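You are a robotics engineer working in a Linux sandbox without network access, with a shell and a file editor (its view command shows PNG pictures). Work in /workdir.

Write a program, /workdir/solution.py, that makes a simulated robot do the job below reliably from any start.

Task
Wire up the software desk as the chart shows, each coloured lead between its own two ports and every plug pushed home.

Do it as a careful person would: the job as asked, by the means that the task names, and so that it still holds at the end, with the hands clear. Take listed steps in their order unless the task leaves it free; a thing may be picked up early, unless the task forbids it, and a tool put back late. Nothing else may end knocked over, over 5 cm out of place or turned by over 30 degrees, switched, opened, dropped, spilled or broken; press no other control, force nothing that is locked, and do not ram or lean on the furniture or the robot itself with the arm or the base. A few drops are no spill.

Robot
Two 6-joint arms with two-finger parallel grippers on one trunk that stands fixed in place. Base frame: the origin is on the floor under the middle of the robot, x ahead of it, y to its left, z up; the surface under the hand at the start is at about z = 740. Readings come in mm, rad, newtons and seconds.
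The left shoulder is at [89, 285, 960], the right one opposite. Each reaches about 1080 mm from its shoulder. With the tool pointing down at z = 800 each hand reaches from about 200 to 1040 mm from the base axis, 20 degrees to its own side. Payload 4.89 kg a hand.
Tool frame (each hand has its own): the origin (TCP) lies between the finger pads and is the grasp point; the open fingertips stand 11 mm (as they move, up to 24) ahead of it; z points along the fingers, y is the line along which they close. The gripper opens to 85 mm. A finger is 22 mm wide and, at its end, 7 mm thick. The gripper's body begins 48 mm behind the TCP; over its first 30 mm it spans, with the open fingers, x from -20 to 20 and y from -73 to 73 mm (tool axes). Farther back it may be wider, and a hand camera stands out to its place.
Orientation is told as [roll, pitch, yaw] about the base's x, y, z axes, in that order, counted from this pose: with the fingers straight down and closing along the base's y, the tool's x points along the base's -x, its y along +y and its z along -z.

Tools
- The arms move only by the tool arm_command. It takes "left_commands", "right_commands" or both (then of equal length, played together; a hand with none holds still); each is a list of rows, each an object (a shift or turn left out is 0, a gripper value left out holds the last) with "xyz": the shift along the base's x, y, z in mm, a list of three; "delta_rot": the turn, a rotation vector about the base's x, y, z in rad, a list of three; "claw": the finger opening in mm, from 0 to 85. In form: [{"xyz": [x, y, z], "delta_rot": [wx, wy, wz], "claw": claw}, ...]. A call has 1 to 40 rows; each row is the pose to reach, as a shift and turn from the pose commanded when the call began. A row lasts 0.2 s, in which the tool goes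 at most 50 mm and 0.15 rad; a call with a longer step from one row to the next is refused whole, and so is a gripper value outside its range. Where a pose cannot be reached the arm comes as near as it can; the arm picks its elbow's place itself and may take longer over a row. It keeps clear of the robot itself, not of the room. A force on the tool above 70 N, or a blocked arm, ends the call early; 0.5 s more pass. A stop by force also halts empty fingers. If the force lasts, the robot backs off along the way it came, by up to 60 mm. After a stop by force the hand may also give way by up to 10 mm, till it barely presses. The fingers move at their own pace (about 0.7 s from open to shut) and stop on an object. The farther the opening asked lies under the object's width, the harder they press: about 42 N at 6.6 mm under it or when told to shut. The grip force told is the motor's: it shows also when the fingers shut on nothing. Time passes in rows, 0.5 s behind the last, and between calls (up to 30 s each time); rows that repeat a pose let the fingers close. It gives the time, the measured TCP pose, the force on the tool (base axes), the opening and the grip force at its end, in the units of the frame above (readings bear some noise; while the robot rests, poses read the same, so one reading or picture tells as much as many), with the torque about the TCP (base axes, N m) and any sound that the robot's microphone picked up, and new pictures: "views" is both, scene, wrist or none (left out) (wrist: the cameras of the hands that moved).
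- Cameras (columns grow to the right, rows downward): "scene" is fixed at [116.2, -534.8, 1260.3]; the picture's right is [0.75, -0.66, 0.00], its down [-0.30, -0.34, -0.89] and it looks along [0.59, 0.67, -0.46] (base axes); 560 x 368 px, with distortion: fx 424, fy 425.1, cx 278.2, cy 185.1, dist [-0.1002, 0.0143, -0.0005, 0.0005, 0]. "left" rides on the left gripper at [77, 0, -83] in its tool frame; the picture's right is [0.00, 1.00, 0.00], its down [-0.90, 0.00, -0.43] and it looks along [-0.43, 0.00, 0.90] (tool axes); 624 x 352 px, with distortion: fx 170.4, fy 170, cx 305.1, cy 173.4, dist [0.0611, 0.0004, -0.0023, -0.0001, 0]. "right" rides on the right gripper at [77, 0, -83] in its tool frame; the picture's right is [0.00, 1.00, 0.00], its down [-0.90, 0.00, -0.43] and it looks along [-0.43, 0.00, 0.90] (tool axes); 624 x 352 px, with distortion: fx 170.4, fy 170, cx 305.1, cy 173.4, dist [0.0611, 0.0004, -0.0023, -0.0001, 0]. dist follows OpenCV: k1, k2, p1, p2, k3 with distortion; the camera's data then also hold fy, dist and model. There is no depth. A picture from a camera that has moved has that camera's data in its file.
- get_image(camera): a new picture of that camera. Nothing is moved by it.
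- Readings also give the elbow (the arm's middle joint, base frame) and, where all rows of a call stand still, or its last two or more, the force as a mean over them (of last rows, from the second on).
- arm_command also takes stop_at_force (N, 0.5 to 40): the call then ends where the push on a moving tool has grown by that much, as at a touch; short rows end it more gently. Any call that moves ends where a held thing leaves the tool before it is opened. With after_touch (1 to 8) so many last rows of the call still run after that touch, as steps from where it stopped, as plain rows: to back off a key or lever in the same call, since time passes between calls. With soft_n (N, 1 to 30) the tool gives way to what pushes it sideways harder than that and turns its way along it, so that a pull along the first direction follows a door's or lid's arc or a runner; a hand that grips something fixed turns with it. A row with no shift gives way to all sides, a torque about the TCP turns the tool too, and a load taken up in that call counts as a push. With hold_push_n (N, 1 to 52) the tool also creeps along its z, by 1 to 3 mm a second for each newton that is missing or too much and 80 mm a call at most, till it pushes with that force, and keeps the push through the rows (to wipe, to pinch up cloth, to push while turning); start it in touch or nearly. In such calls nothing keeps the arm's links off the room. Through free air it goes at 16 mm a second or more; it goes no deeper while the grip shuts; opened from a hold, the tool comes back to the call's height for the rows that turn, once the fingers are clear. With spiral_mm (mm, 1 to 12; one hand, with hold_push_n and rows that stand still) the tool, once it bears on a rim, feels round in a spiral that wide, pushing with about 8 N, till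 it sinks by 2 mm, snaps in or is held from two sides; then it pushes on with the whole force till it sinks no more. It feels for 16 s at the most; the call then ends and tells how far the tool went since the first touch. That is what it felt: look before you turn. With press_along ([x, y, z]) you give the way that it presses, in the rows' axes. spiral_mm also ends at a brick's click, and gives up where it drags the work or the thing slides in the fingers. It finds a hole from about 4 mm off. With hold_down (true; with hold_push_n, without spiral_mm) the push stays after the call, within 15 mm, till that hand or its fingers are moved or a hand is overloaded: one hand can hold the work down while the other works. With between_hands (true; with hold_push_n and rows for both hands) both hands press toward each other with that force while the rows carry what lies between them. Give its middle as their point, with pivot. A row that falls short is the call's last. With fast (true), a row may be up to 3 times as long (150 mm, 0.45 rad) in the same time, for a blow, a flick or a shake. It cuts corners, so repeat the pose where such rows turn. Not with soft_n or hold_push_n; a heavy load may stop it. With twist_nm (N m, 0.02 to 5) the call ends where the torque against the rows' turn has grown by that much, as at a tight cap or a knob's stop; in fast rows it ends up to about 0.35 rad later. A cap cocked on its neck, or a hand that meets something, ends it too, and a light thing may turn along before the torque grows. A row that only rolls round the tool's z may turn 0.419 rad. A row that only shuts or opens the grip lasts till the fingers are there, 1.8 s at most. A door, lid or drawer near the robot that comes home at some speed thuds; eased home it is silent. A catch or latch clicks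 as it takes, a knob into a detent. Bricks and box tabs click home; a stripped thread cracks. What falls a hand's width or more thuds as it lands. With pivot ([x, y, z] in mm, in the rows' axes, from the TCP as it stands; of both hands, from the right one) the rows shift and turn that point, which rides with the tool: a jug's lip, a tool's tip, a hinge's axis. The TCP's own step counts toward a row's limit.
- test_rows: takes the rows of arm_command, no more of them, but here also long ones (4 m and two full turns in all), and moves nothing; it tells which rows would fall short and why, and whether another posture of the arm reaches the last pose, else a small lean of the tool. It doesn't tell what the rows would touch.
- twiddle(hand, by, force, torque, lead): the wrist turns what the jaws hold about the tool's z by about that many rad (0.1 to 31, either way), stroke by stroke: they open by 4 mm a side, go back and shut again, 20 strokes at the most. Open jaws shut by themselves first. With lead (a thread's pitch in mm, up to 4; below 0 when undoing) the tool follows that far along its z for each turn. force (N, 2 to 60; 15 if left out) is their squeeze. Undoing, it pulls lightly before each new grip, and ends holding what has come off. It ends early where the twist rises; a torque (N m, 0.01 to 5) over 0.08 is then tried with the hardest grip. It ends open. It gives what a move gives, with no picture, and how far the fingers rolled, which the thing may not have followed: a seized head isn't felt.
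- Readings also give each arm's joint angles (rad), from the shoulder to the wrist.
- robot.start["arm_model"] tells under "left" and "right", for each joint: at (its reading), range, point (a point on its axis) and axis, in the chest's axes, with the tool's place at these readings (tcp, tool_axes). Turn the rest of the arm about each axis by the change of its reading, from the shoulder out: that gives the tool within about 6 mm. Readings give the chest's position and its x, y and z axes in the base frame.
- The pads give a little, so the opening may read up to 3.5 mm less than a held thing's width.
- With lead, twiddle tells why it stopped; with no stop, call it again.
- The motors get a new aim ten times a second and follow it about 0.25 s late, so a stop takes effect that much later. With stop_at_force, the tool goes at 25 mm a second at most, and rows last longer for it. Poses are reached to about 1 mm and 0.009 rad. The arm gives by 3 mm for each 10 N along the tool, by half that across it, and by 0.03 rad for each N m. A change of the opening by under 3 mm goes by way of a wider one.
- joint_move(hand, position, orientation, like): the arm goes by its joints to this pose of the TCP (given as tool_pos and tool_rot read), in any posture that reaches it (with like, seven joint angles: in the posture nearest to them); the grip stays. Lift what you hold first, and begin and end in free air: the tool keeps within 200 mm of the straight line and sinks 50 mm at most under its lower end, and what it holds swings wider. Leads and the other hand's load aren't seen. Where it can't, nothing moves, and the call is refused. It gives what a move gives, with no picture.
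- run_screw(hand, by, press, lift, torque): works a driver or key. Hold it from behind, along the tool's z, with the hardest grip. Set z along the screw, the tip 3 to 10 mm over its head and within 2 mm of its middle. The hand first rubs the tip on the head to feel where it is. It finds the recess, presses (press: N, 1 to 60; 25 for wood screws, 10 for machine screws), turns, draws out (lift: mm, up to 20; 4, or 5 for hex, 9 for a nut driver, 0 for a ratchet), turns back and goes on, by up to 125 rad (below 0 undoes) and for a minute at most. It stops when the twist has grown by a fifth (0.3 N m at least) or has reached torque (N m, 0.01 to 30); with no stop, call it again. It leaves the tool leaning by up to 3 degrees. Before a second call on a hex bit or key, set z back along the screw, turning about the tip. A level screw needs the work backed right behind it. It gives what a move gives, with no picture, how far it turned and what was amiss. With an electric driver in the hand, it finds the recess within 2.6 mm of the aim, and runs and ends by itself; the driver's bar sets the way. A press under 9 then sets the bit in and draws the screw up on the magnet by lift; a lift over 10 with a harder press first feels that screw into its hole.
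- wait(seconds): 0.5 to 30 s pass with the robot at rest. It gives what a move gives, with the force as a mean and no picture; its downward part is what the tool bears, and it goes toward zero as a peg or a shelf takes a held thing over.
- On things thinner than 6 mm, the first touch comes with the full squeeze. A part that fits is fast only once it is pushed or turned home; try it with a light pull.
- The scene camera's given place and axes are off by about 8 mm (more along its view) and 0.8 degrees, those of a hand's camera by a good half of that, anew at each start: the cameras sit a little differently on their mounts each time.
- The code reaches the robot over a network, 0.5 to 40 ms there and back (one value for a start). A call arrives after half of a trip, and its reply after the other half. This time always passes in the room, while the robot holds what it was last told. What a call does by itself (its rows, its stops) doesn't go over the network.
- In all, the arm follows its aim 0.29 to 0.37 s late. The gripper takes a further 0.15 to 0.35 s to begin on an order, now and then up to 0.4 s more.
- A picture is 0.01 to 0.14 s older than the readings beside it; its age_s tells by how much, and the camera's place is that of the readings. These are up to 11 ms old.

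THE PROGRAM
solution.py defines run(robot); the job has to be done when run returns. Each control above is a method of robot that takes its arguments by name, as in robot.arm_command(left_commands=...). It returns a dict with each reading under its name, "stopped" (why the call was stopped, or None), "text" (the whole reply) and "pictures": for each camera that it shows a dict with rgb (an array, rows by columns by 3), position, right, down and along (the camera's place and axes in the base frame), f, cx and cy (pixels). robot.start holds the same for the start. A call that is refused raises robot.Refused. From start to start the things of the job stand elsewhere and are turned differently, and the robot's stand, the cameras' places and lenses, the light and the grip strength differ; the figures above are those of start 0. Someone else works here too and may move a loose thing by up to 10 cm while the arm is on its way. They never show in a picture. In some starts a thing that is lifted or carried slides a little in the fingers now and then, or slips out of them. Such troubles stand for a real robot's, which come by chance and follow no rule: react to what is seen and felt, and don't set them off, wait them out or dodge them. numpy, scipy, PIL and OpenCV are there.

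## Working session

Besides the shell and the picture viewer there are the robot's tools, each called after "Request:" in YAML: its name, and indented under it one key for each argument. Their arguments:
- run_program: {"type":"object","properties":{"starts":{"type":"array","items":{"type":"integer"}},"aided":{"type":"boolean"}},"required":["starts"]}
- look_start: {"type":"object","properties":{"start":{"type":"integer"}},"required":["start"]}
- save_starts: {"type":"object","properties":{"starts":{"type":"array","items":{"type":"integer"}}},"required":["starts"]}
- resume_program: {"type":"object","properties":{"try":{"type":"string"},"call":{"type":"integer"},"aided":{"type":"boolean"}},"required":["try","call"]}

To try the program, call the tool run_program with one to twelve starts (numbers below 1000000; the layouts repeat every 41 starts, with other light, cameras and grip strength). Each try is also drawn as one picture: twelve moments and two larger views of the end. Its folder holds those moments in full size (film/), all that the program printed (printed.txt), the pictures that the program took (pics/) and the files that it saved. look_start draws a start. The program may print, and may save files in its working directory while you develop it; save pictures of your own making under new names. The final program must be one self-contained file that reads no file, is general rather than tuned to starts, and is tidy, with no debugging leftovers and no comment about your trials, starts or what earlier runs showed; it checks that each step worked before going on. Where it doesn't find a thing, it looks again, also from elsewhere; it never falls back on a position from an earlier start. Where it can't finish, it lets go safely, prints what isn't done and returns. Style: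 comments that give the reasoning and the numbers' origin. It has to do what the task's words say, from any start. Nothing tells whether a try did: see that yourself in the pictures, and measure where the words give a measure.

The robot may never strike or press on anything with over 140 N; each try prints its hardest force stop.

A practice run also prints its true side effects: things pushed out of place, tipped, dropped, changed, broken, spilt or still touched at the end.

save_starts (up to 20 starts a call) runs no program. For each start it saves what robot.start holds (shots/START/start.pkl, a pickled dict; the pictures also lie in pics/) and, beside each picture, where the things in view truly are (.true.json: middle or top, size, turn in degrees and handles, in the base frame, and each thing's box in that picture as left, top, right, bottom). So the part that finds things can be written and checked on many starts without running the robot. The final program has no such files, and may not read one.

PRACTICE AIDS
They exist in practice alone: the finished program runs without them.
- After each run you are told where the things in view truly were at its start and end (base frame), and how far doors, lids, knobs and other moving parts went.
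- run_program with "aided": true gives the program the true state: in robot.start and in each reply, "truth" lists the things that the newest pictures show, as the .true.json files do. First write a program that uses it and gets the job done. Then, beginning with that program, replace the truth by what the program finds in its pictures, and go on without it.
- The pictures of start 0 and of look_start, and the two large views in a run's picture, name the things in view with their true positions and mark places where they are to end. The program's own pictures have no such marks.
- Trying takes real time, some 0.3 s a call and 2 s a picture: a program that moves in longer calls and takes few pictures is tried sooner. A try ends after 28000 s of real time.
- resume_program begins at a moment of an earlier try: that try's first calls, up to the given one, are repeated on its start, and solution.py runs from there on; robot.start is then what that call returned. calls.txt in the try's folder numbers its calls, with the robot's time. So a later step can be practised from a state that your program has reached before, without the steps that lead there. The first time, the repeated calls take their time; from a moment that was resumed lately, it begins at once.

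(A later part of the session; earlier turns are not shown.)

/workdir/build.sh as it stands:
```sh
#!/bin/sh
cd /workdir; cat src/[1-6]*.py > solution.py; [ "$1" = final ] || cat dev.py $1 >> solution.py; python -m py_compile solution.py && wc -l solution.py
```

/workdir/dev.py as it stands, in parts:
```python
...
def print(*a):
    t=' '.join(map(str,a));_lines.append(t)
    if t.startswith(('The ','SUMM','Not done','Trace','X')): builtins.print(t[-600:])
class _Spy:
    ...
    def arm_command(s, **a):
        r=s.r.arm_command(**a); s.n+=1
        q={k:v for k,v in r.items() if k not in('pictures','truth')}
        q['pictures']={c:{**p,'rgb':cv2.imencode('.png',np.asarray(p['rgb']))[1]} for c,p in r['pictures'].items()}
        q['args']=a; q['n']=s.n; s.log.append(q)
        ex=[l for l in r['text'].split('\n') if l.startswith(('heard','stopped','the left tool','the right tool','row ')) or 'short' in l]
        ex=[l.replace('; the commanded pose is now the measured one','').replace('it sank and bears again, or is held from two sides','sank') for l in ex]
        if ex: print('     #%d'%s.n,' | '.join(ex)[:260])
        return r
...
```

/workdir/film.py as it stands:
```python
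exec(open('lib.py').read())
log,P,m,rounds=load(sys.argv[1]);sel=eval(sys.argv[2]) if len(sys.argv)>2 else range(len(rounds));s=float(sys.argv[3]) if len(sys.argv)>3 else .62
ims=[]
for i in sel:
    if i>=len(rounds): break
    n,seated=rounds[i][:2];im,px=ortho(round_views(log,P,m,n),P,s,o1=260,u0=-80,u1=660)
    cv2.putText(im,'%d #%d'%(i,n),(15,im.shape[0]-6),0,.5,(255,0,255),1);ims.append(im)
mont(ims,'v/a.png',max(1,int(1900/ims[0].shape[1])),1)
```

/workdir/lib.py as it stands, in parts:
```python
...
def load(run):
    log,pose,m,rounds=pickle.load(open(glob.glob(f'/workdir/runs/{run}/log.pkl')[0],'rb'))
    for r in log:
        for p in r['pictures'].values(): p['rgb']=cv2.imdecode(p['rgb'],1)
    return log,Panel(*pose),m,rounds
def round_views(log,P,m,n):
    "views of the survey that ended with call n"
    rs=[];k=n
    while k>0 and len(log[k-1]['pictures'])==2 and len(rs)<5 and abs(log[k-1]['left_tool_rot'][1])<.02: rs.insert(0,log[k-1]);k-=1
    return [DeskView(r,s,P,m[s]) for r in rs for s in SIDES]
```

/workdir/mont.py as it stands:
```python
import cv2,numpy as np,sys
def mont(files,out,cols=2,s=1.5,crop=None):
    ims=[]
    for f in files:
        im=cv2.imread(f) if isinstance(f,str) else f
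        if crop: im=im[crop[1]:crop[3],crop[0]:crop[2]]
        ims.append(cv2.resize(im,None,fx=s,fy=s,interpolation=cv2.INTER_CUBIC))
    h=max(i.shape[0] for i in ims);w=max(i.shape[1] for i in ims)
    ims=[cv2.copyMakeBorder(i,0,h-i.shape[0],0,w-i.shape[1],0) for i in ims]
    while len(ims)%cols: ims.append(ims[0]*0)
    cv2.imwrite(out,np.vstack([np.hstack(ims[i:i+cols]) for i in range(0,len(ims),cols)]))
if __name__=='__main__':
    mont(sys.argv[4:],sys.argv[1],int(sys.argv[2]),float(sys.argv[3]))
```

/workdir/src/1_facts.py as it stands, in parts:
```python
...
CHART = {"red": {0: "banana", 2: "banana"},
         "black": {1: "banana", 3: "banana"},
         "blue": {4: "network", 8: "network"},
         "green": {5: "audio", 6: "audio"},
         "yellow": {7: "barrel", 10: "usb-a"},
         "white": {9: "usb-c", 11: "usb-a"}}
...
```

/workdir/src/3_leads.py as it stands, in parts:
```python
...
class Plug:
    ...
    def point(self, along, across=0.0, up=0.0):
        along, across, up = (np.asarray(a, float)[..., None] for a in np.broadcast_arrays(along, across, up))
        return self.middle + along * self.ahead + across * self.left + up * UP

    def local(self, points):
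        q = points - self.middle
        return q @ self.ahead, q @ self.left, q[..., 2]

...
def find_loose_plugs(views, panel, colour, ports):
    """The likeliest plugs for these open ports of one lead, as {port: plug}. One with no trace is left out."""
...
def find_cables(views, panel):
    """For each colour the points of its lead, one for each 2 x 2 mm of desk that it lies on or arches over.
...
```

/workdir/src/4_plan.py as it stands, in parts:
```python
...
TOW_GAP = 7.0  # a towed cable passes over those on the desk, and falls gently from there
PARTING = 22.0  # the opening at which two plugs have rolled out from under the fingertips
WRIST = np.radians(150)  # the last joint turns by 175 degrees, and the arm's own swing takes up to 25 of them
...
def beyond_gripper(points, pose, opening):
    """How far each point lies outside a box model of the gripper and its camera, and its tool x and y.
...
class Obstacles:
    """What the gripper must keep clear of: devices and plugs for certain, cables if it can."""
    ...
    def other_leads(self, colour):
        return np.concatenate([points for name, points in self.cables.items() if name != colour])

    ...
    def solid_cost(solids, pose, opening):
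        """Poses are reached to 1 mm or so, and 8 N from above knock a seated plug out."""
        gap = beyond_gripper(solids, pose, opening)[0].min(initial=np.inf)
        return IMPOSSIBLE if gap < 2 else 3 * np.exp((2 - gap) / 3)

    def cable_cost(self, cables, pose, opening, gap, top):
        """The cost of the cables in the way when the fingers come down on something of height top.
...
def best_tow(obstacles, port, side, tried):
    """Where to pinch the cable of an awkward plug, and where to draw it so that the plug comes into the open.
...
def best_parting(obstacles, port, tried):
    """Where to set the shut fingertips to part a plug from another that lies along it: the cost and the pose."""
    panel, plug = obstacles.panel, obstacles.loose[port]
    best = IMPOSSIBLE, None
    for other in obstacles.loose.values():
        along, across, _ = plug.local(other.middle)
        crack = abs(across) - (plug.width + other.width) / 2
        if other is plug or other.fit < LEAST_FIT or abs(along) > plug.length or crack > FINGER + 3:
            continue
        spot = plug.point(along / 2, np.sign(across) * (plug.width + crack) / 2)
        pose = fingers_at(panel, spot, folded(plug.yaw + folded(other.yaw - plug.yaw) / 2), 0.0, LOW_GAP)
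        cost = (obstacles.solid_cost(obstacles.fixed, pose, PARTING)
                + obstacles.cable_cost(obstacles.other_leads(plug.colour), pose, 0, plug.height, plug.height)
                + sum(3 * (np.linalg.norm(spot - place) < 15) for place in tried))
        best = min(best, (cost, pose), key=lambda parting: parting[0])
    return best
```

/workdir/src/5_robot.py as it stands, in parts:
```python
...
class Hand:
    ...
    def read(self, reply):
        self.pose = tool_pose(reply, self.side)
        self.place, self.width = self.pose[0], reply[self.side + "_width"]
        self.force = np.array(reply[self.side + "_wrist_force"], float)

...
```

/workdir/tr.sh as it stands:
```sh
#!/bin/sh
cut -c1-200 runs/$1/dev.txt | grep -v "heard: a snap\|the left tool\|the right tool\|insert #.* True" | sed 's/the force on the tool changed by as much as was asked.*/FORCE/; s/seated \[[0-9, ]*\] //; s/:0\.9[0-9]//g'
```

Request:
resume_program:
  try: "009_start16"
  call: 173

```text
start 16: the program ran to its end; ended at 2024 s after 471 calls; force stops 1, the hardest at 70 N; side effects: none; picture: runs/015_start16/film.png
truly, at the start (base frame, mm): red patch lead middle [730.0, 21.0, 743.0]; red banana plug middle [836.0, 88.0, 745.0], turned -68.0 degrees; red banana plug middle [852.0, 47.0, 745.0], turned -68.0 degrees; black patch lead middle [679.0, 225.0, 743.0]; black banana plug middle [803.0, 207.0, 745.0], turned -108.0 degrees; black banana plug middle [790.0, 165.0, 745.0], turned -108.0 degrees; blue patch lead middle [713.0, -80.0, 745.0]; blue network plug middle [829.0, -133.0, 745.0], turned -122.0 degrees; blue network plug middle [790.0, -174.0, 745.0], turned -127.0 degrees; green patch lead middle [734.0, -47.0, 744.0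]; green audio plug middle [850.0, 2.0, 744.0], turned -80.0 degrees; green audio plug middle [856.0, -43.0, 745.0], turned -72.0 degrees; yellow patch lead middle [719.0, -422.0, 742.0]; yellow barrel plug middle [834.0, -393.0, 745.0], turned -79.0 degrees; yellow usb plug middle [842.0, -436.0, 744.0], turned -79.0 degrees; white patch lead middle [696.0, -246.0, 742.0]
truly, at the end (base frame, mm): red patch lead middle [754.0, 115.0, 756.0]; red banana plug middle [872.0, 187.0, 772.0], turned -90.0 degrees; red banana plug middle [872.0, 73.0, 772.0], turned -90.0 degrees; black patch lead middle [753.0, 94.0, 758.0]; black banana plug middle [872.0, 141.0, 772.0], turned -90.0 degrees; black banana plug middle [872.0, 29.0, 772.0], turned -90.0 degrees; blue patch lead middle [767.0, -123.0, 753.0]; blue network plug middle [869.0, -13.0, 772.0], turned -95.0 degrees; blue network plug middle [872.0, -229.0, 772.0], turned -91.0 degrees; green patch lead middle [760.0, -104.0, 749.0]; green audio plug middle [830.0, -18.0, 745.0], turned -64.0 degrees; green audio plug middle [873.0, -59.0, 772.0], turned -90.0 degrees; yellow patch lead middle [760.0, -271.0, 760.0]; yellow barrel plug middle [870.0, -165.0, 772.0], turned -87.0 degrees; yellow usb plug middle [870.0, -344.0, 772.0], turned -86.0 degrees; white patch lead middle [759.0, -317.0, 759.0]
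The green plug for speaker LINE: the fingers did not close on its cable.
The green plug for speaker LINE: it no longer lay where it was seen.
The green plug for speaker LINE: it no longer lay where it was seen.
The green plug for tester AUDIO: the fingers closed on 11.9 mm.
The green plug for tester AUDIO: it did not snap home.
The green plug for speaker LINE: it did not snap home.
The green plug for speaker LINE: the fingers closed on 2.8 mm.
The green plug for speaker LINE: the fingers closed on 0.0 mm.
The green plug for speaker LINE: it did not snap home.
The green plug for speaker LINE: it did not snap home.
The green plug for speaker LINE: the fingers closed on 10.4 mm.
The green plug for tester AUDIO: the fingers closed on 0.0 mm.
The green plug for tester AUDIO: the fingers closed on 0.0 mm.
The green plug for tester AUDIO: it did not snap home.
The green plug for tester AUDIO: it did not snap home.
The green plug for tester AUDIO: something was in the fingers' way.
Not done: green to speaker LINE.
SUMMARY seated 11 tries {5: 12, 6: 12, 9: 7} tows 14 pops 1 clock 2024 real 1574 cpu 180
```

```bash
cd /workdir && ./tr.sh 015_start16 | grep -v "^The " | cut -c1-150 | head -130; python film.py 015_start16 "range(30)" 0.5
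```

```text
#3 r0 t=523 loose 5:0.86 6:0.80 9:0.85
    take #8 True off [ 0.4 -0.4  0.3] w 3.2 F [-0.1, -0.6, -0.2]
  TOW 9 (435,82,24) (478,149,31) None
#14 r1 t=560 loose 5:0.86 6:0.80 9:0.83
    take #20 True off [-0.1 -0.3  0.2] w 3.4 F [0.5, -0.4, -0.2]
  TOW 9 (435,110,24) (473,150,31) None
#26 r2 t=598 loose 5:0.86 6:0.80 9:0.79
    take #31 True off [-0.4  0.4 -0.2] w 3.1 F [-0.1, 1.3, 0.7]
  TOW 9 (442,140,24) (520,124,31) None
#37 r3 t=636 loose 5:0.86 6:0.80 9:0.85
    take #42 True off [ 0.6 -0.3  0. ] w 3.0 F [1.1, 0.1, 0.1]
     #43 stopped in row 4 (right hand): FORCE
  TOW 9 (467,143,24) (506,213,31) None
     #45 stopped in row 6 (right hand): FORCE
#50 r4 t=674 loose 5:0.86 6:0.80 9:0.83
    take #55 True off [ 0.4 -0.3 -0.2] w 3.1 F [-0.2, -1.2, -0.4]
  TOW 9 (420,97,24) (523,118,31) None
#61 r5 t=714 loose 5:0.86 6:0.80 9:0.87
    take #66 True off [ 0.2 -0.3  0.4] w 2.9 F [-0.1, 0.0, 0.3]
  TOW 9 (460,104,24) (494,148,31) None
#72 r6 t=747 loose 5:0.86 6:0.80 9:0.88
  connect 9 white right (427,72,5) yaw 35 | gap 0.5 sweep None back 19.5 tilt 10 sw 0 open 22 cost 2.3
    take #77 True off [ 0.2 -0.   0.5] w 11.9 F [-0.4, -0.3, 0.6]
#88 r7 t=795 loose 5:0.86 6:0.80
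     #92 stopped in row 7 (right hand): FORCE
     #94 stopped in row 3 (right hand): FORCE
    take #94 False off [-0.   0.6  3.5] w 5.6 F [0.7, -0.7, 2.1]
  TOW 6 (217,93,24) (187,167,31) the fingers did not close on its cable
#99 r8 t=831 loose 5:0.87 6:0.86
    take #104 True off [0.7 0.2 0.5] w 3.0 F [-0.2, 0.1, 1.1]
  TOW 6 (348,182,24) (403,184,31) None
#110 r9 t=867 loose 5:0.65 6:0.62
  connect 6 green right (262,123,5) yaw -101 | gap 0.5 sweep [ 23. -16.] back 19.5 tilt 10 sw 0 open 15 cost 15.0
#117 r10 t=894 loose 5:0.66 6:0.64
  connect 6 green right (259,122,5) yaw -102 | gap 0.5 sweep None back 25.5 tilt 10 sw 0 open 15 cost 13.1
#124 r11 t=920 loose 5:0.66 6:0.64
  connect 5 green right (214,110,5) yaw 74 | gap 0.5 sweep None back 16.5 tilt 10 sw 0 open 19 cost 7.0
    take #129 True off [-0.5 -0.3  1. ] w 11.9 F [-0.6, 0.2, 1.8]
#134 r12 t=958 loose 5:0.65 6:0.65
  connect 5 green right (213,111,5) yaw 73 | gap 0.5 sweep None back 25.5 tilt 15 sw 0 open 19 cost 7.9
     #139 stopped in row 2 (right hand): the force on the tool passed its limit at 70 N (the readings are from after the stop)
    take #139 True off [-1.7  0.2  0.9] w 9.0 F [1.6, -0.7, 1.6]
    insert #149 False past home [-16.9   7.7   5.4] w 9.0
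#157 r13 t=1062 loose 5:0.86 6:0.85
    take #162 True off [-0.6 -0.  -0.2] w 3.2 F [-0.2, -0.4, 0.9]
     #163 stopped in row 6 (right hand): FORCE
  TOW 6 (296,128,24) (387,180,31) None
     #165 stopped in row 6 (right hand): FORCE
     #167 stopped in row 4 (right hand): FORCE
     #170 heard: pop
#172 r14 t=1106 loose 8 5:0.82 6:0.88
  connect 8 blue right (420,43,4) yaw -32 | gap 0.5 sweep None back 19.5 tilt 21 sw 0 open 24 cost 1.1
    take #179 True off [ 0.1 -0.7  0.5] w 13.6 F [0.0, -0.4, -0.2]
#191 r15 t=1154 loose 5:0.81 6
  connect 6 green right (235,96,8) yaw 41 | gap 0.5 sweep None back 22.5 tilt 21 sw 0 open 19 cost 8.1
     #195 stopped in row 7 (right hand): FORCE
    take #198 True off [ 0.7 -0.6  2.3] w 9.0 F [2.5, -2.9, 6.0]
    insert #208 False past home [-19.6   0.2   2.6] w 9.0
     #211 stopped in row 8 (right hand): FORCE
#216 r16 t=1235 loose 5:0.84 6:0.82
  connect 6 green right (224,42,7) yaw 28 | gap 0.5 sweep None back 25.5 tilt 21 sw 0 open 15 cost 14.3
     #221 stopped in row 7 (right hand): FORCE
    take #224 True off [-0.4  0.9  2.9] w 2.8 F [-1.1, 2.5, 7.9]
#229 r17 t=1270 loose 5:0.84 6:0.83
  connect 6 green right (219,44,5) yaw 30 | gap 0.5 sweep [  2. -12.] back 19.5 tilt 15 sw 0 open 19 cost 12.0
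    take #242 True off [-0.5 -0.7 -0.4] w 0.0 F [0.5, -0.1, -0.1]
#247 r18 t=1309 loose 5:0.79 6:0.84
  connect 6 green right (216,109,9) yaw 43 | gap 0.5 sweep None back 16.5 tilt 15 sw 0 open 19 cost 1.2
    take #252 True off [-0.5 -0.   0.5] w 9.0 F [-0.2, 1.2, 1.0]
    insert #261 False past home [-18.5   0.3   0.3] w 8.8
#269 r19 t=1396 loose 5:0.86 6:0.79
    take #274 True off [0.4 0.3 0.4] w 1.5 F [0.2, 0.6, 0.8]
  TOW 5 (228,138,24) (251,164,31) None
#280 r20 t=1428 loose 5:0.80 6:0.80
    take #285 True off [-0.1 -0.3 -0.2] w 2.0 F [0.8, -1.1, 0.3]
  TOW 6 (258,147,24) (281,173,31) None
#291 r21 t=1461 loose 5:0.79 6:0.87
  connect 6 green right (220,157,8) yaw 55 | gap 0.5 sweep None back 16.5 tilt 15 sw 0 open 19 cost 1.2
    take #296 True off [0.6 0.  0.5] w 9.1 F [0.2, 0.1, 1.2]
    insert #306 False past home [-18.5  -0.   -0.3] w 9.1
#314 r22 t=1543 loose 5:0.78 6:0.89
  connect 6 green right (220,160,6) yaw 52 | gap 0.5 sweep None back 19.5 tilt 15 sw 0 open 19 cost 1.4
    take #319 True off [-0.2 -0.2  0.1] w 10.4 F [0.7, -0.7, 1.1]
#324 r23 t=1571 loose 5:0.77 6:0.89
  connect 5 green right (214,52,6) yaw 36 | gap 0.5 sweep [ 10. -14.] back 16.5 tilt 15 sw 0 open 19 cost 14.0
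    take #335 True off [ 0.2 -0.1 -0.3] w 0.0 F [0.5, 0.1, -1.0]
#340 r24 t=1608 loose 5:0.79 6:0.88
  connect 5 green right (209,55,5) yaw 38 | gap 0.5 sweep [ 14. -17.] back 16.5 tilt 15 sw 0 open 19 cost 14.4
    take #349 True off [-0.6  0.3  0.7] w 0.0 F [0.5, 0.0, -0.7]
#354 r25 t=1643 loose 5:0.88 6:0.81
    take #360 True off [-0.7  0.1  0.3] w 2.4 F [0.2, 0.6, 0.0]
  TOW 5 (247,176,24) (279,163,31) None
#366 r26 t=1676 loose 5:0.81 6:0.85
     #370 stopped in row 7 (right hand): FORCE
    take #373 True off [ 0.6 -0.6  1.7] w 3.3 F [0.8, -1.7, 4.3]
     #374 stopped in row 7 (right hand): FORCE
  TOW 5 (244,94,24) (157,153,31) None
#379 r27 t=1711 loose 5:0.89 6:0.86
  connect 5 green right (189,153,8) yaw 63 | gap 0.5 sweep None back 19.5 tilt 10 sw 0 open 19 cost 1.4
    take #384 True off [ 0.3 -0.3  0.7] w 9.4 F [-0.5, 0.1, 0.0]
    insert #391 False past home [-18.2   0.4  -0.3] w 8.5
#399 r28 t=1791 loose 5:0.89 6:0.87
  connect 5 green right (190,154,8) yaw 61 | gap 0.5 sweep None back 19.5 tilt 15 sw 0 open 19 cost 1.4
    take #406 True off [-0.3 -0.3  0.4] w 9.2 F [0.2, 0.1, -0.2]
    insert #417 False past home [-19.1   0.1  -0.6] w 8.4
#425 r29 t=1885 loose 5:0.89 6:0.86
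    take #430 True off [-0.3  0.2  0.4] w 1.6 F [0.1, 1.0, -0.1]
  TOW 5 (221,173,24) (253,158,31) None
#436 r30 t=1918 loose 5:0.85 6:0.85
  connect 5 green right (215,51,6) yaw 22 | gap 0.5 sweep [  5. -11.] back 22.5 tilt 15 sw 0 open 19 cost 9.2
     #443 stopped in row 3 (right hand): FORCE
     #445 stopped in row 3 (right hand): FORCE
    take #445 False off [3.4 1.1 6.5] w 10.9 F [-1.8, -1.8, 2.6]
#450 r31 t=1951 loose 5:0.85 6:0.84
  connect 5 green right (208,158,9) yaw 56 | gap 0.5 sweep None back 19.5 tilt 10 sw 0 open 19 cost 1.4
    take #455 True off [-0.1  0.6 -0. ] w 9.1 F [-0.4, 0.4, 0.6]
#464 r32 t=2003 loose 6:0.84
#467 r33 t=2011 loose 6:0.85
#470 r34 t=2020 loose 6:0.85
Not done: green to speaker LINE.
SUMMARY seated 11 tries {5: 12, 6: 12, 9: 7} tows 14 pops 1 clock 2024 real 1574 cpu 180
```

View /workdir/v/a.png

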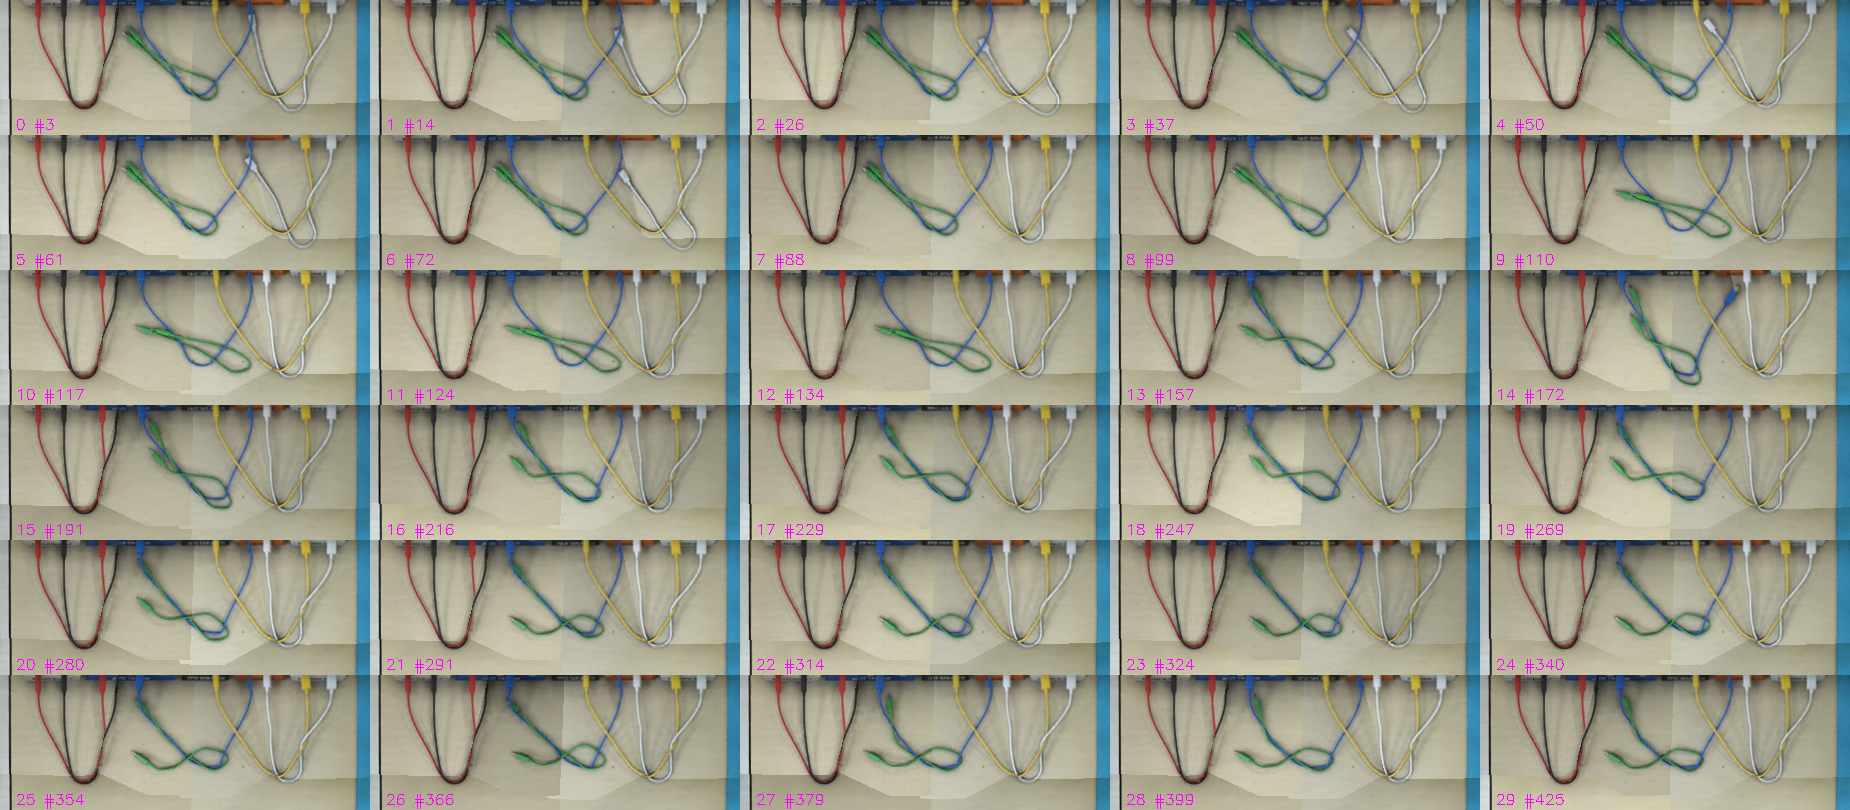

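```bash
cd /workdir && cat calls.py; python calls.py 015_start16 right "list(range(134,141))+list(range(291,311))"; grep -n "#29[0-9]\|#30[0-9]" runs/015_start16/dev.txt | cut -c1-300; cat > hv.py <<'E'
exec(open('lib.py').read())
# hv.py RUN "[calls]": crops of single-hand (hover) pictures at or after those calls
log,P,m,rounds=load(sys.argv[1]);ims=[]
for n in eval(sys.argv[2]):
    r=next(r for r in log[n-1:] if len(r['pictures'])==1);(s,p),=r['pictures'].items()
    im=cv2.resize(p['rgb'][90:240,200:410,::-1],None,fx=3,fy=3,interpolation=cv2.INTER_CUBIC);cv2.putText(im,'#%d'%r['n'],(5,20),0,.6,(255,0,255),2);ims.append(im)
mont(ims,'v/a.png',3,1)
E
python hv.py 015_start16 "[135,192,248,292,380,451]"
```

```text
exec(open('lib.py').read())
log,P,m,rounds=load(sys.argv[1]);side=sys.argv[2]
for n in eval(sys.argv[3]):
    r=log[n-1];a=r['args'];rows=a.get(side+'_commands',[])
    print(n,'t%d'%r['clock'],np.round(P.local(np.array(r[side+'_tool_pos'])),1),np.round(np.degrees(r[side+'_tool_rot'])),'w',r[side+'_width'],'g',r[side+'_grasp_force'],'F',r[side+'_wrist_force'],len(rows),'rows',{k:v for k,v in a.items() if 'commands' not in k},[x['claw'] for x in rows if 'claw' in x],(r['stopped'] or '')[:50], re.findall('heard:.*',r['text']))
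134 t958 [540.5  32.2 171.9] [ 0.  0. -0.] w 19.8 g 0.1 F [0.0, 0.2, 0.4] 6 rows {'views': 'wrist'} []  []
135 t967 [242.3 120.6 155.1] [  0. -15.  74.] w 19.8 g 0.0 F [0.0, 0.5, 0.9] 12 rows {} [19.0]  []
136 t969 [242.8 120.3  74.8] [  0. -15.  74.] w 19.8 g 0.0 F [-0.1, -0.1, -0.6] 6 rows {'views': 'wrist'} []  []
137 t972 [235.9 118.3  40.5] [  0. -15.  73.] w 19.8 g 0.0 F [0.1, -0.3, -0.9] 9 rows {'stop_at_force': 5.0} []  []
138 t974 [232.3 116.9  26.3] [  0. -15.  73.] w 19.8 g 0.2 F [0.5, 0.8, 0.0] 7 rows {'stop_at_force': 5.0} []  []
139 t975 [232.2 118.8  27.4] [  0. -15.  73.] w 9.0 g 40.2 F [1.6, -0.7, 1.6] 3 rows {} [0.0] stopped in row 2 (right hand): the force on the to []
140 t980 [277.  134.9  81.3] [  1. -15.  73.] w 9.0 g 40.6 F [0.2, -0.2, 0.0] 5 rows {'stop_at_force': 5.0} []  []
291 t1461 [540.   33.5 172. ] [ 0.  0. -0.] w 9.7 g 0.0 F [0.1, 0.4, 0.0] 6 rows {'views': 'wrist'} []  []
292 t1467 [237.1 168.6 153.9] [ -0. -15.  56.] w 19.1 g 0.0 F [-0.7, 0.4, -0.3] 10 rows {} [19.0]  []
293 t1469 [237.1 169.6  74.7] [  0. -15.  55.] w 19.1 g 0.1 F [-0.3, -0.5, -0.4] 5 rows {'views': 'wrist'} []  []
294 t1471 [230.9 165.2  40.3] [  0. -15.  58.] w 19.1 g 0.1 F [-0.4, 1.2, 0.6] 9 rows {'stop_at_force': 5.0} []  []
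295 t1474 [228.1 162.6  26.8] [  0. -15.  58.] w 19.1 g 0.1 F [0.0, -0.4, 0.6] 7 rows {'stop_at_force': 5.0} []  []
296 t1475 [228.1 162.6  27. ] [  0. -15.  58.] w 9.1 g 41.4 F [0.2, 0.1, 1.2] 3 rows {} [0.0]  []
297 t1478 [239.9 169.5  77.6] [  0. -15.  58.] w 9.1 g 41.1 F [-0.4, 0.4, -0.8] 5 rows {'stop_at_force': 5.0} []  []
298 t1487 [308.4  52.6  79. ] [  0. -15.   0.] w 9.1 g 40.8 F [-0.4, -0.5, -0.6] 14 rows {'stop_at_force': 5.0} []  []
299 t1489 [308.2  40.6  50.9] [  0. -15.   0.] w 9.1 g 41.1 F [0.1, -0.4, 0.1] 3 rows {'stop_at_force': 5.0} []  []
300 t1490 [307.4  40.1  52.1] [  0. -15.   0.] w 9.1 g 40.7 F [-0.1, 0.2, -0.2] 2 rows {'stop_at_force': 5.0} []  []
301 t1491 [308.2  40.6  51. ] [  0. -15.   0.] w 9.1 g 40.4 F [-0.2, 0.3, 0.2] 2 rows {'stop_at_force': 5.0} []  []
302 t1506 [308.5  28.3  58.4] [  1. -12.  -1.] w 9.1 g 40.6 F [-2.2, 0.8, 0.0] 3 rows {'hold_push_n': 20.0, 'spiral_mm': 4, 'press_along': [0.9999999371095315, -0.0003546560770587796, 0.0]} [] stopped in row 3 (right hand): it sank and bears a []
303 t1507 [307.8  39.9  50.8] [ -0. -15.  -0.] w 9.1 g 41.2 F [-0.9, -0.4, 0.5] 6 rows {} []  []
304 t1509 [308.2  39.8  51.6] [ -0. -15.  -0.] w 9.1 g 40.2 F [0.1, 1.0, 0.2] 2 rows {'stop_at_force': 5.0} []  []
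305 t1515 [308.5  28.7  57.6] [ -0. -13.   0.] w 9.1 g 40.6 F [-2.3, -0.1, -0.2] 3 rows {'hold_push_n': 20.0, 'spiral_mm': 9, 'press_along': [0.9999999371095315, -0.0003546560770587796, 0.0]} [] stopped in row 3 (right hand): it sank and bears a []
306 t1517 [308.   39.8  51.1] [  0. -15.   0.] w 9.1 g 40.5 F [0.1, 0.5, 0.0] 6 rows {} []  []
307 t1518 [307.7  51.9  78.6] [ -0. -15.   0.] w 9.1 g 40.7 F [0.0, -0.4, -0.1] 5 rows {} []  []
308 t1525 [227.7 162.7  79.1] [  0. -15.  58.] w 9.1 g 40.6 F [0.3, -0.3, 0.0] 10 rows {'stop_at_force': 10.0} []  []
309 t1528 [228.7 162.5  27.5] [  0. -15.  58.] w 9.1 g 40.5 F [-0.4, 0.0, -0.7] 14 rows {'stop_at_force': 5.0} []  []
310 t1530 [228.7 162.5  27.6] [  0. -15.  58.] w 16.8 g 0.0 F [-0.1, -0.8, 0.6] 3 rows {} [17.1]  []
96:#291 r21 t=1461 seated [0, 1, 2, 3, 4, 7, 8, 9, 10, 11] loose 5:0.79 6:0.87
98:    take #296 True off [0.6 0.  0.5] w 9.1 F [0.2, 0.1, 1.2]
99:     #302 the right tool went since the first touch: [8.2, -0.8, 7.5] | stopped in row 3 (right hand): sank
100:     #305 the right tool went since the first touch: [7.6, -0.7, 6.0] | stopped in row 3 (right hand): sank
101:    insert #306 False past home [-18.5  -0.   -0.3] w 9.1
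```

View /workdir/v/a.png

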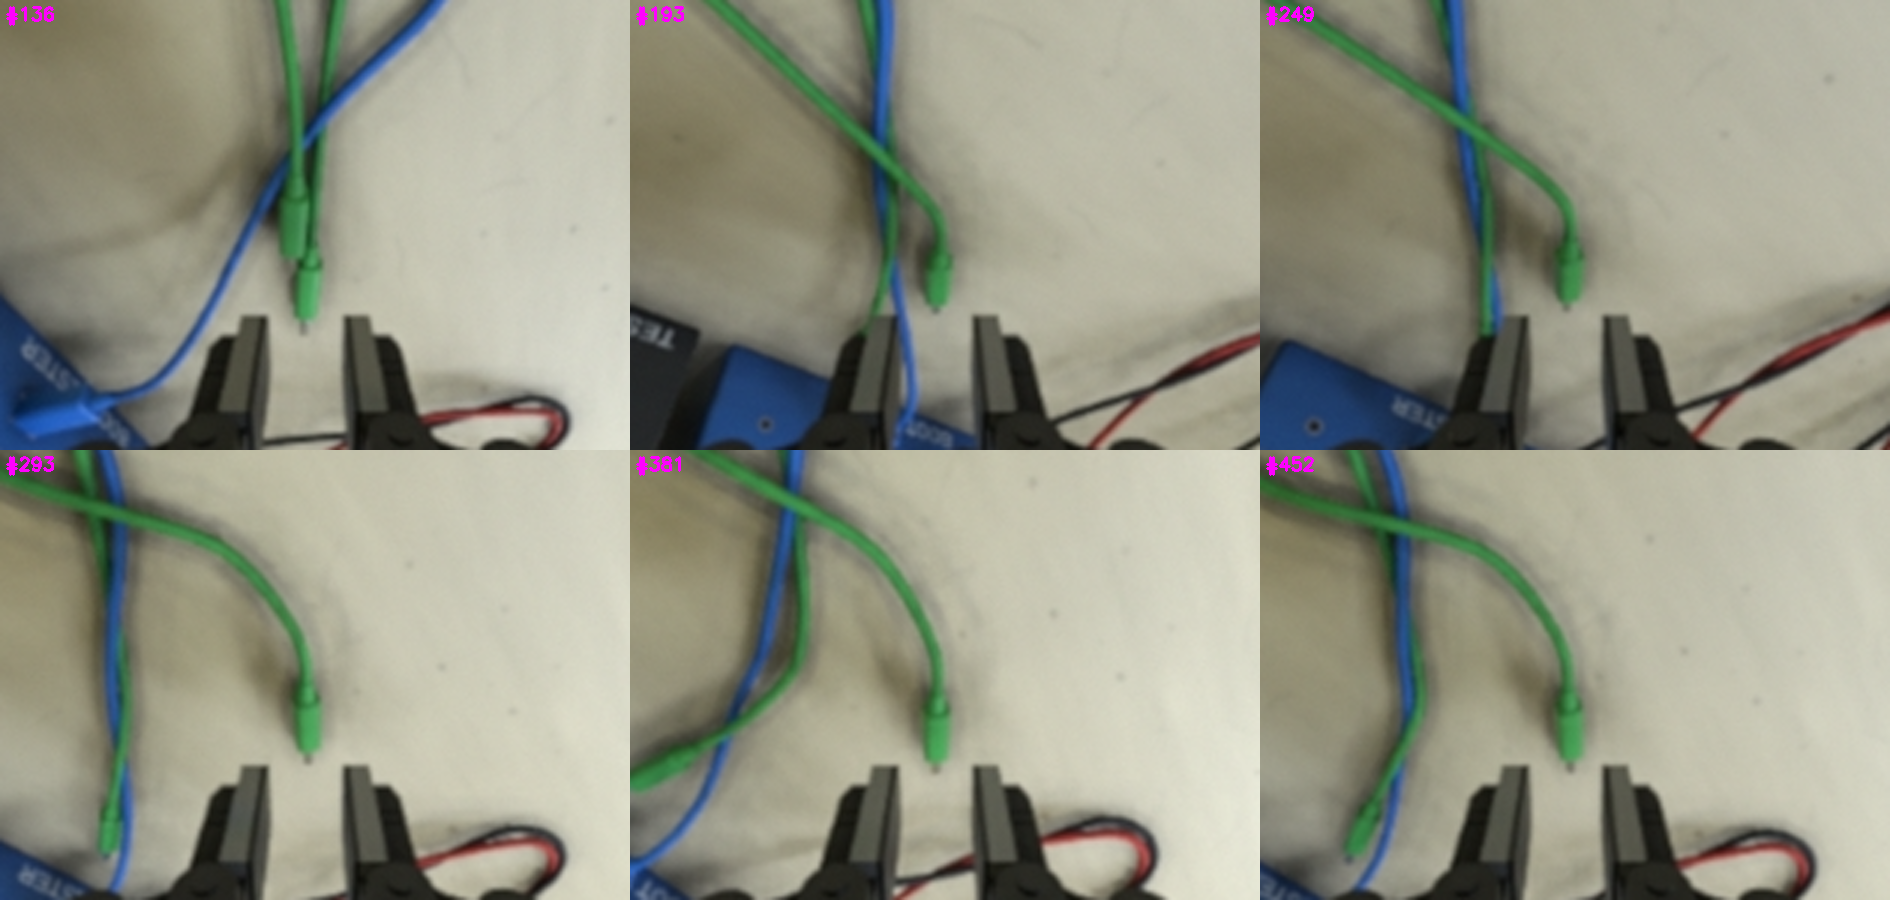

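```bash
cd /workdir && cat >> lib.py <<'E'
def state(run,i):
    log,P,m,rounds=load(run);seated=rounds[i][1]
    vs=round_views(log,P,m,rounds[i][0]);loose={}
    for c in CHART:
        ports=[k for k in CHART[c] if k not in seated]
        if ports: loose.update(find_loose_plugs(vs,P,c,ports))
    return Obstacles(P,seated,loose,find_cables(vs,P)),vs,P
E
python - <<'E'
exec(open('/workdir/lib.py').read())
for i in (7,8,9):
    ob,vs,P=state('015_start16',i)
    for k in (5,6):
        c,pose=best_parting(ob,k,[]);print(i,k,c,best_tow(ob,k,'right',[])[0],ob.loose[k].local(ob.loose[11-k].middle))
        if pose: print(ob.solid_cost(ob.fixed,pose,PARTING),ob.cable_cost(ob.other_leads('green'),pose,0,9,9),beyond_gripper(ob.fixed,pose,PARTING)[0].min())
E
sed -i "s/if k not in('pictures','truth')}/if k!='pictures'}/" dev.py
```

```text
7 5 100.0 25.20516421890928 (np.float64(1.6974979436103086), np.float64(-9.331607683632022), array(2.15512118))
7 6 100.0 20.401999522725013 (np.float64(-2.875560792518577), np.float64(9.038337864801878), array(-2.15512118))
8 5 100.0 14.693069810541457 (np.float64(-0.9839986242513228), np.float64(-8.36467134513798), array(2.65716929))
8 6 100.0 15.329463811180672 (np.float64(0.6797994326665346), np.float64(8.394870620566296), array(-2.65716929))
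9 5 100.0 11.183236683777574 (np.float64(-49.5522403468794), np.float64(-0.703771332652341), array(0.18478002))
9 6 100.0 100.0 (np.float64(-49.484337539574845), np.float64(2.6870347509829444), array(-0.18478002))
```

```bash
cd /workdir && python - <<'E'
def sub(p,a,b,n=1):
    s=open(p).read();assert s.count(a)>=1,(p,a);open(p,'w').write(s.replace(a,b))
p='src/4_plan.py'
sub(p,'''    for other in obstacles.loose.values():
        along, across, _ = plug.local(other.middle)''','''    for other, behind in product(obstacles.loose.values(), (0, 6, 12)):
        along, across, _ = plug.local(other.middle)''')
sub(p,'plug.point(along / 2, np.sign','plug.point(along / 2 - behind, np.sign')
sub(p,"cost = (obstacles.solid_cost(obstacles.fixed, pose, PARTING)","cost = (0.1 * behind + obstacles.solid_cost(obstacles.fixed, pose, PARTING)")
sub(p,"PARTING = 22.0","PARTING = 18.0")
E
python - <<'E'
exec(open('/workdir/lib.py').read())
ob,vs,P=state('015_start16',7)
for k in (5,6): print(best_parting(ob,k,[])[0])
E
./build.sh
```

```text
5.315974091585023
4.46692717949867
1479 solution.py
```

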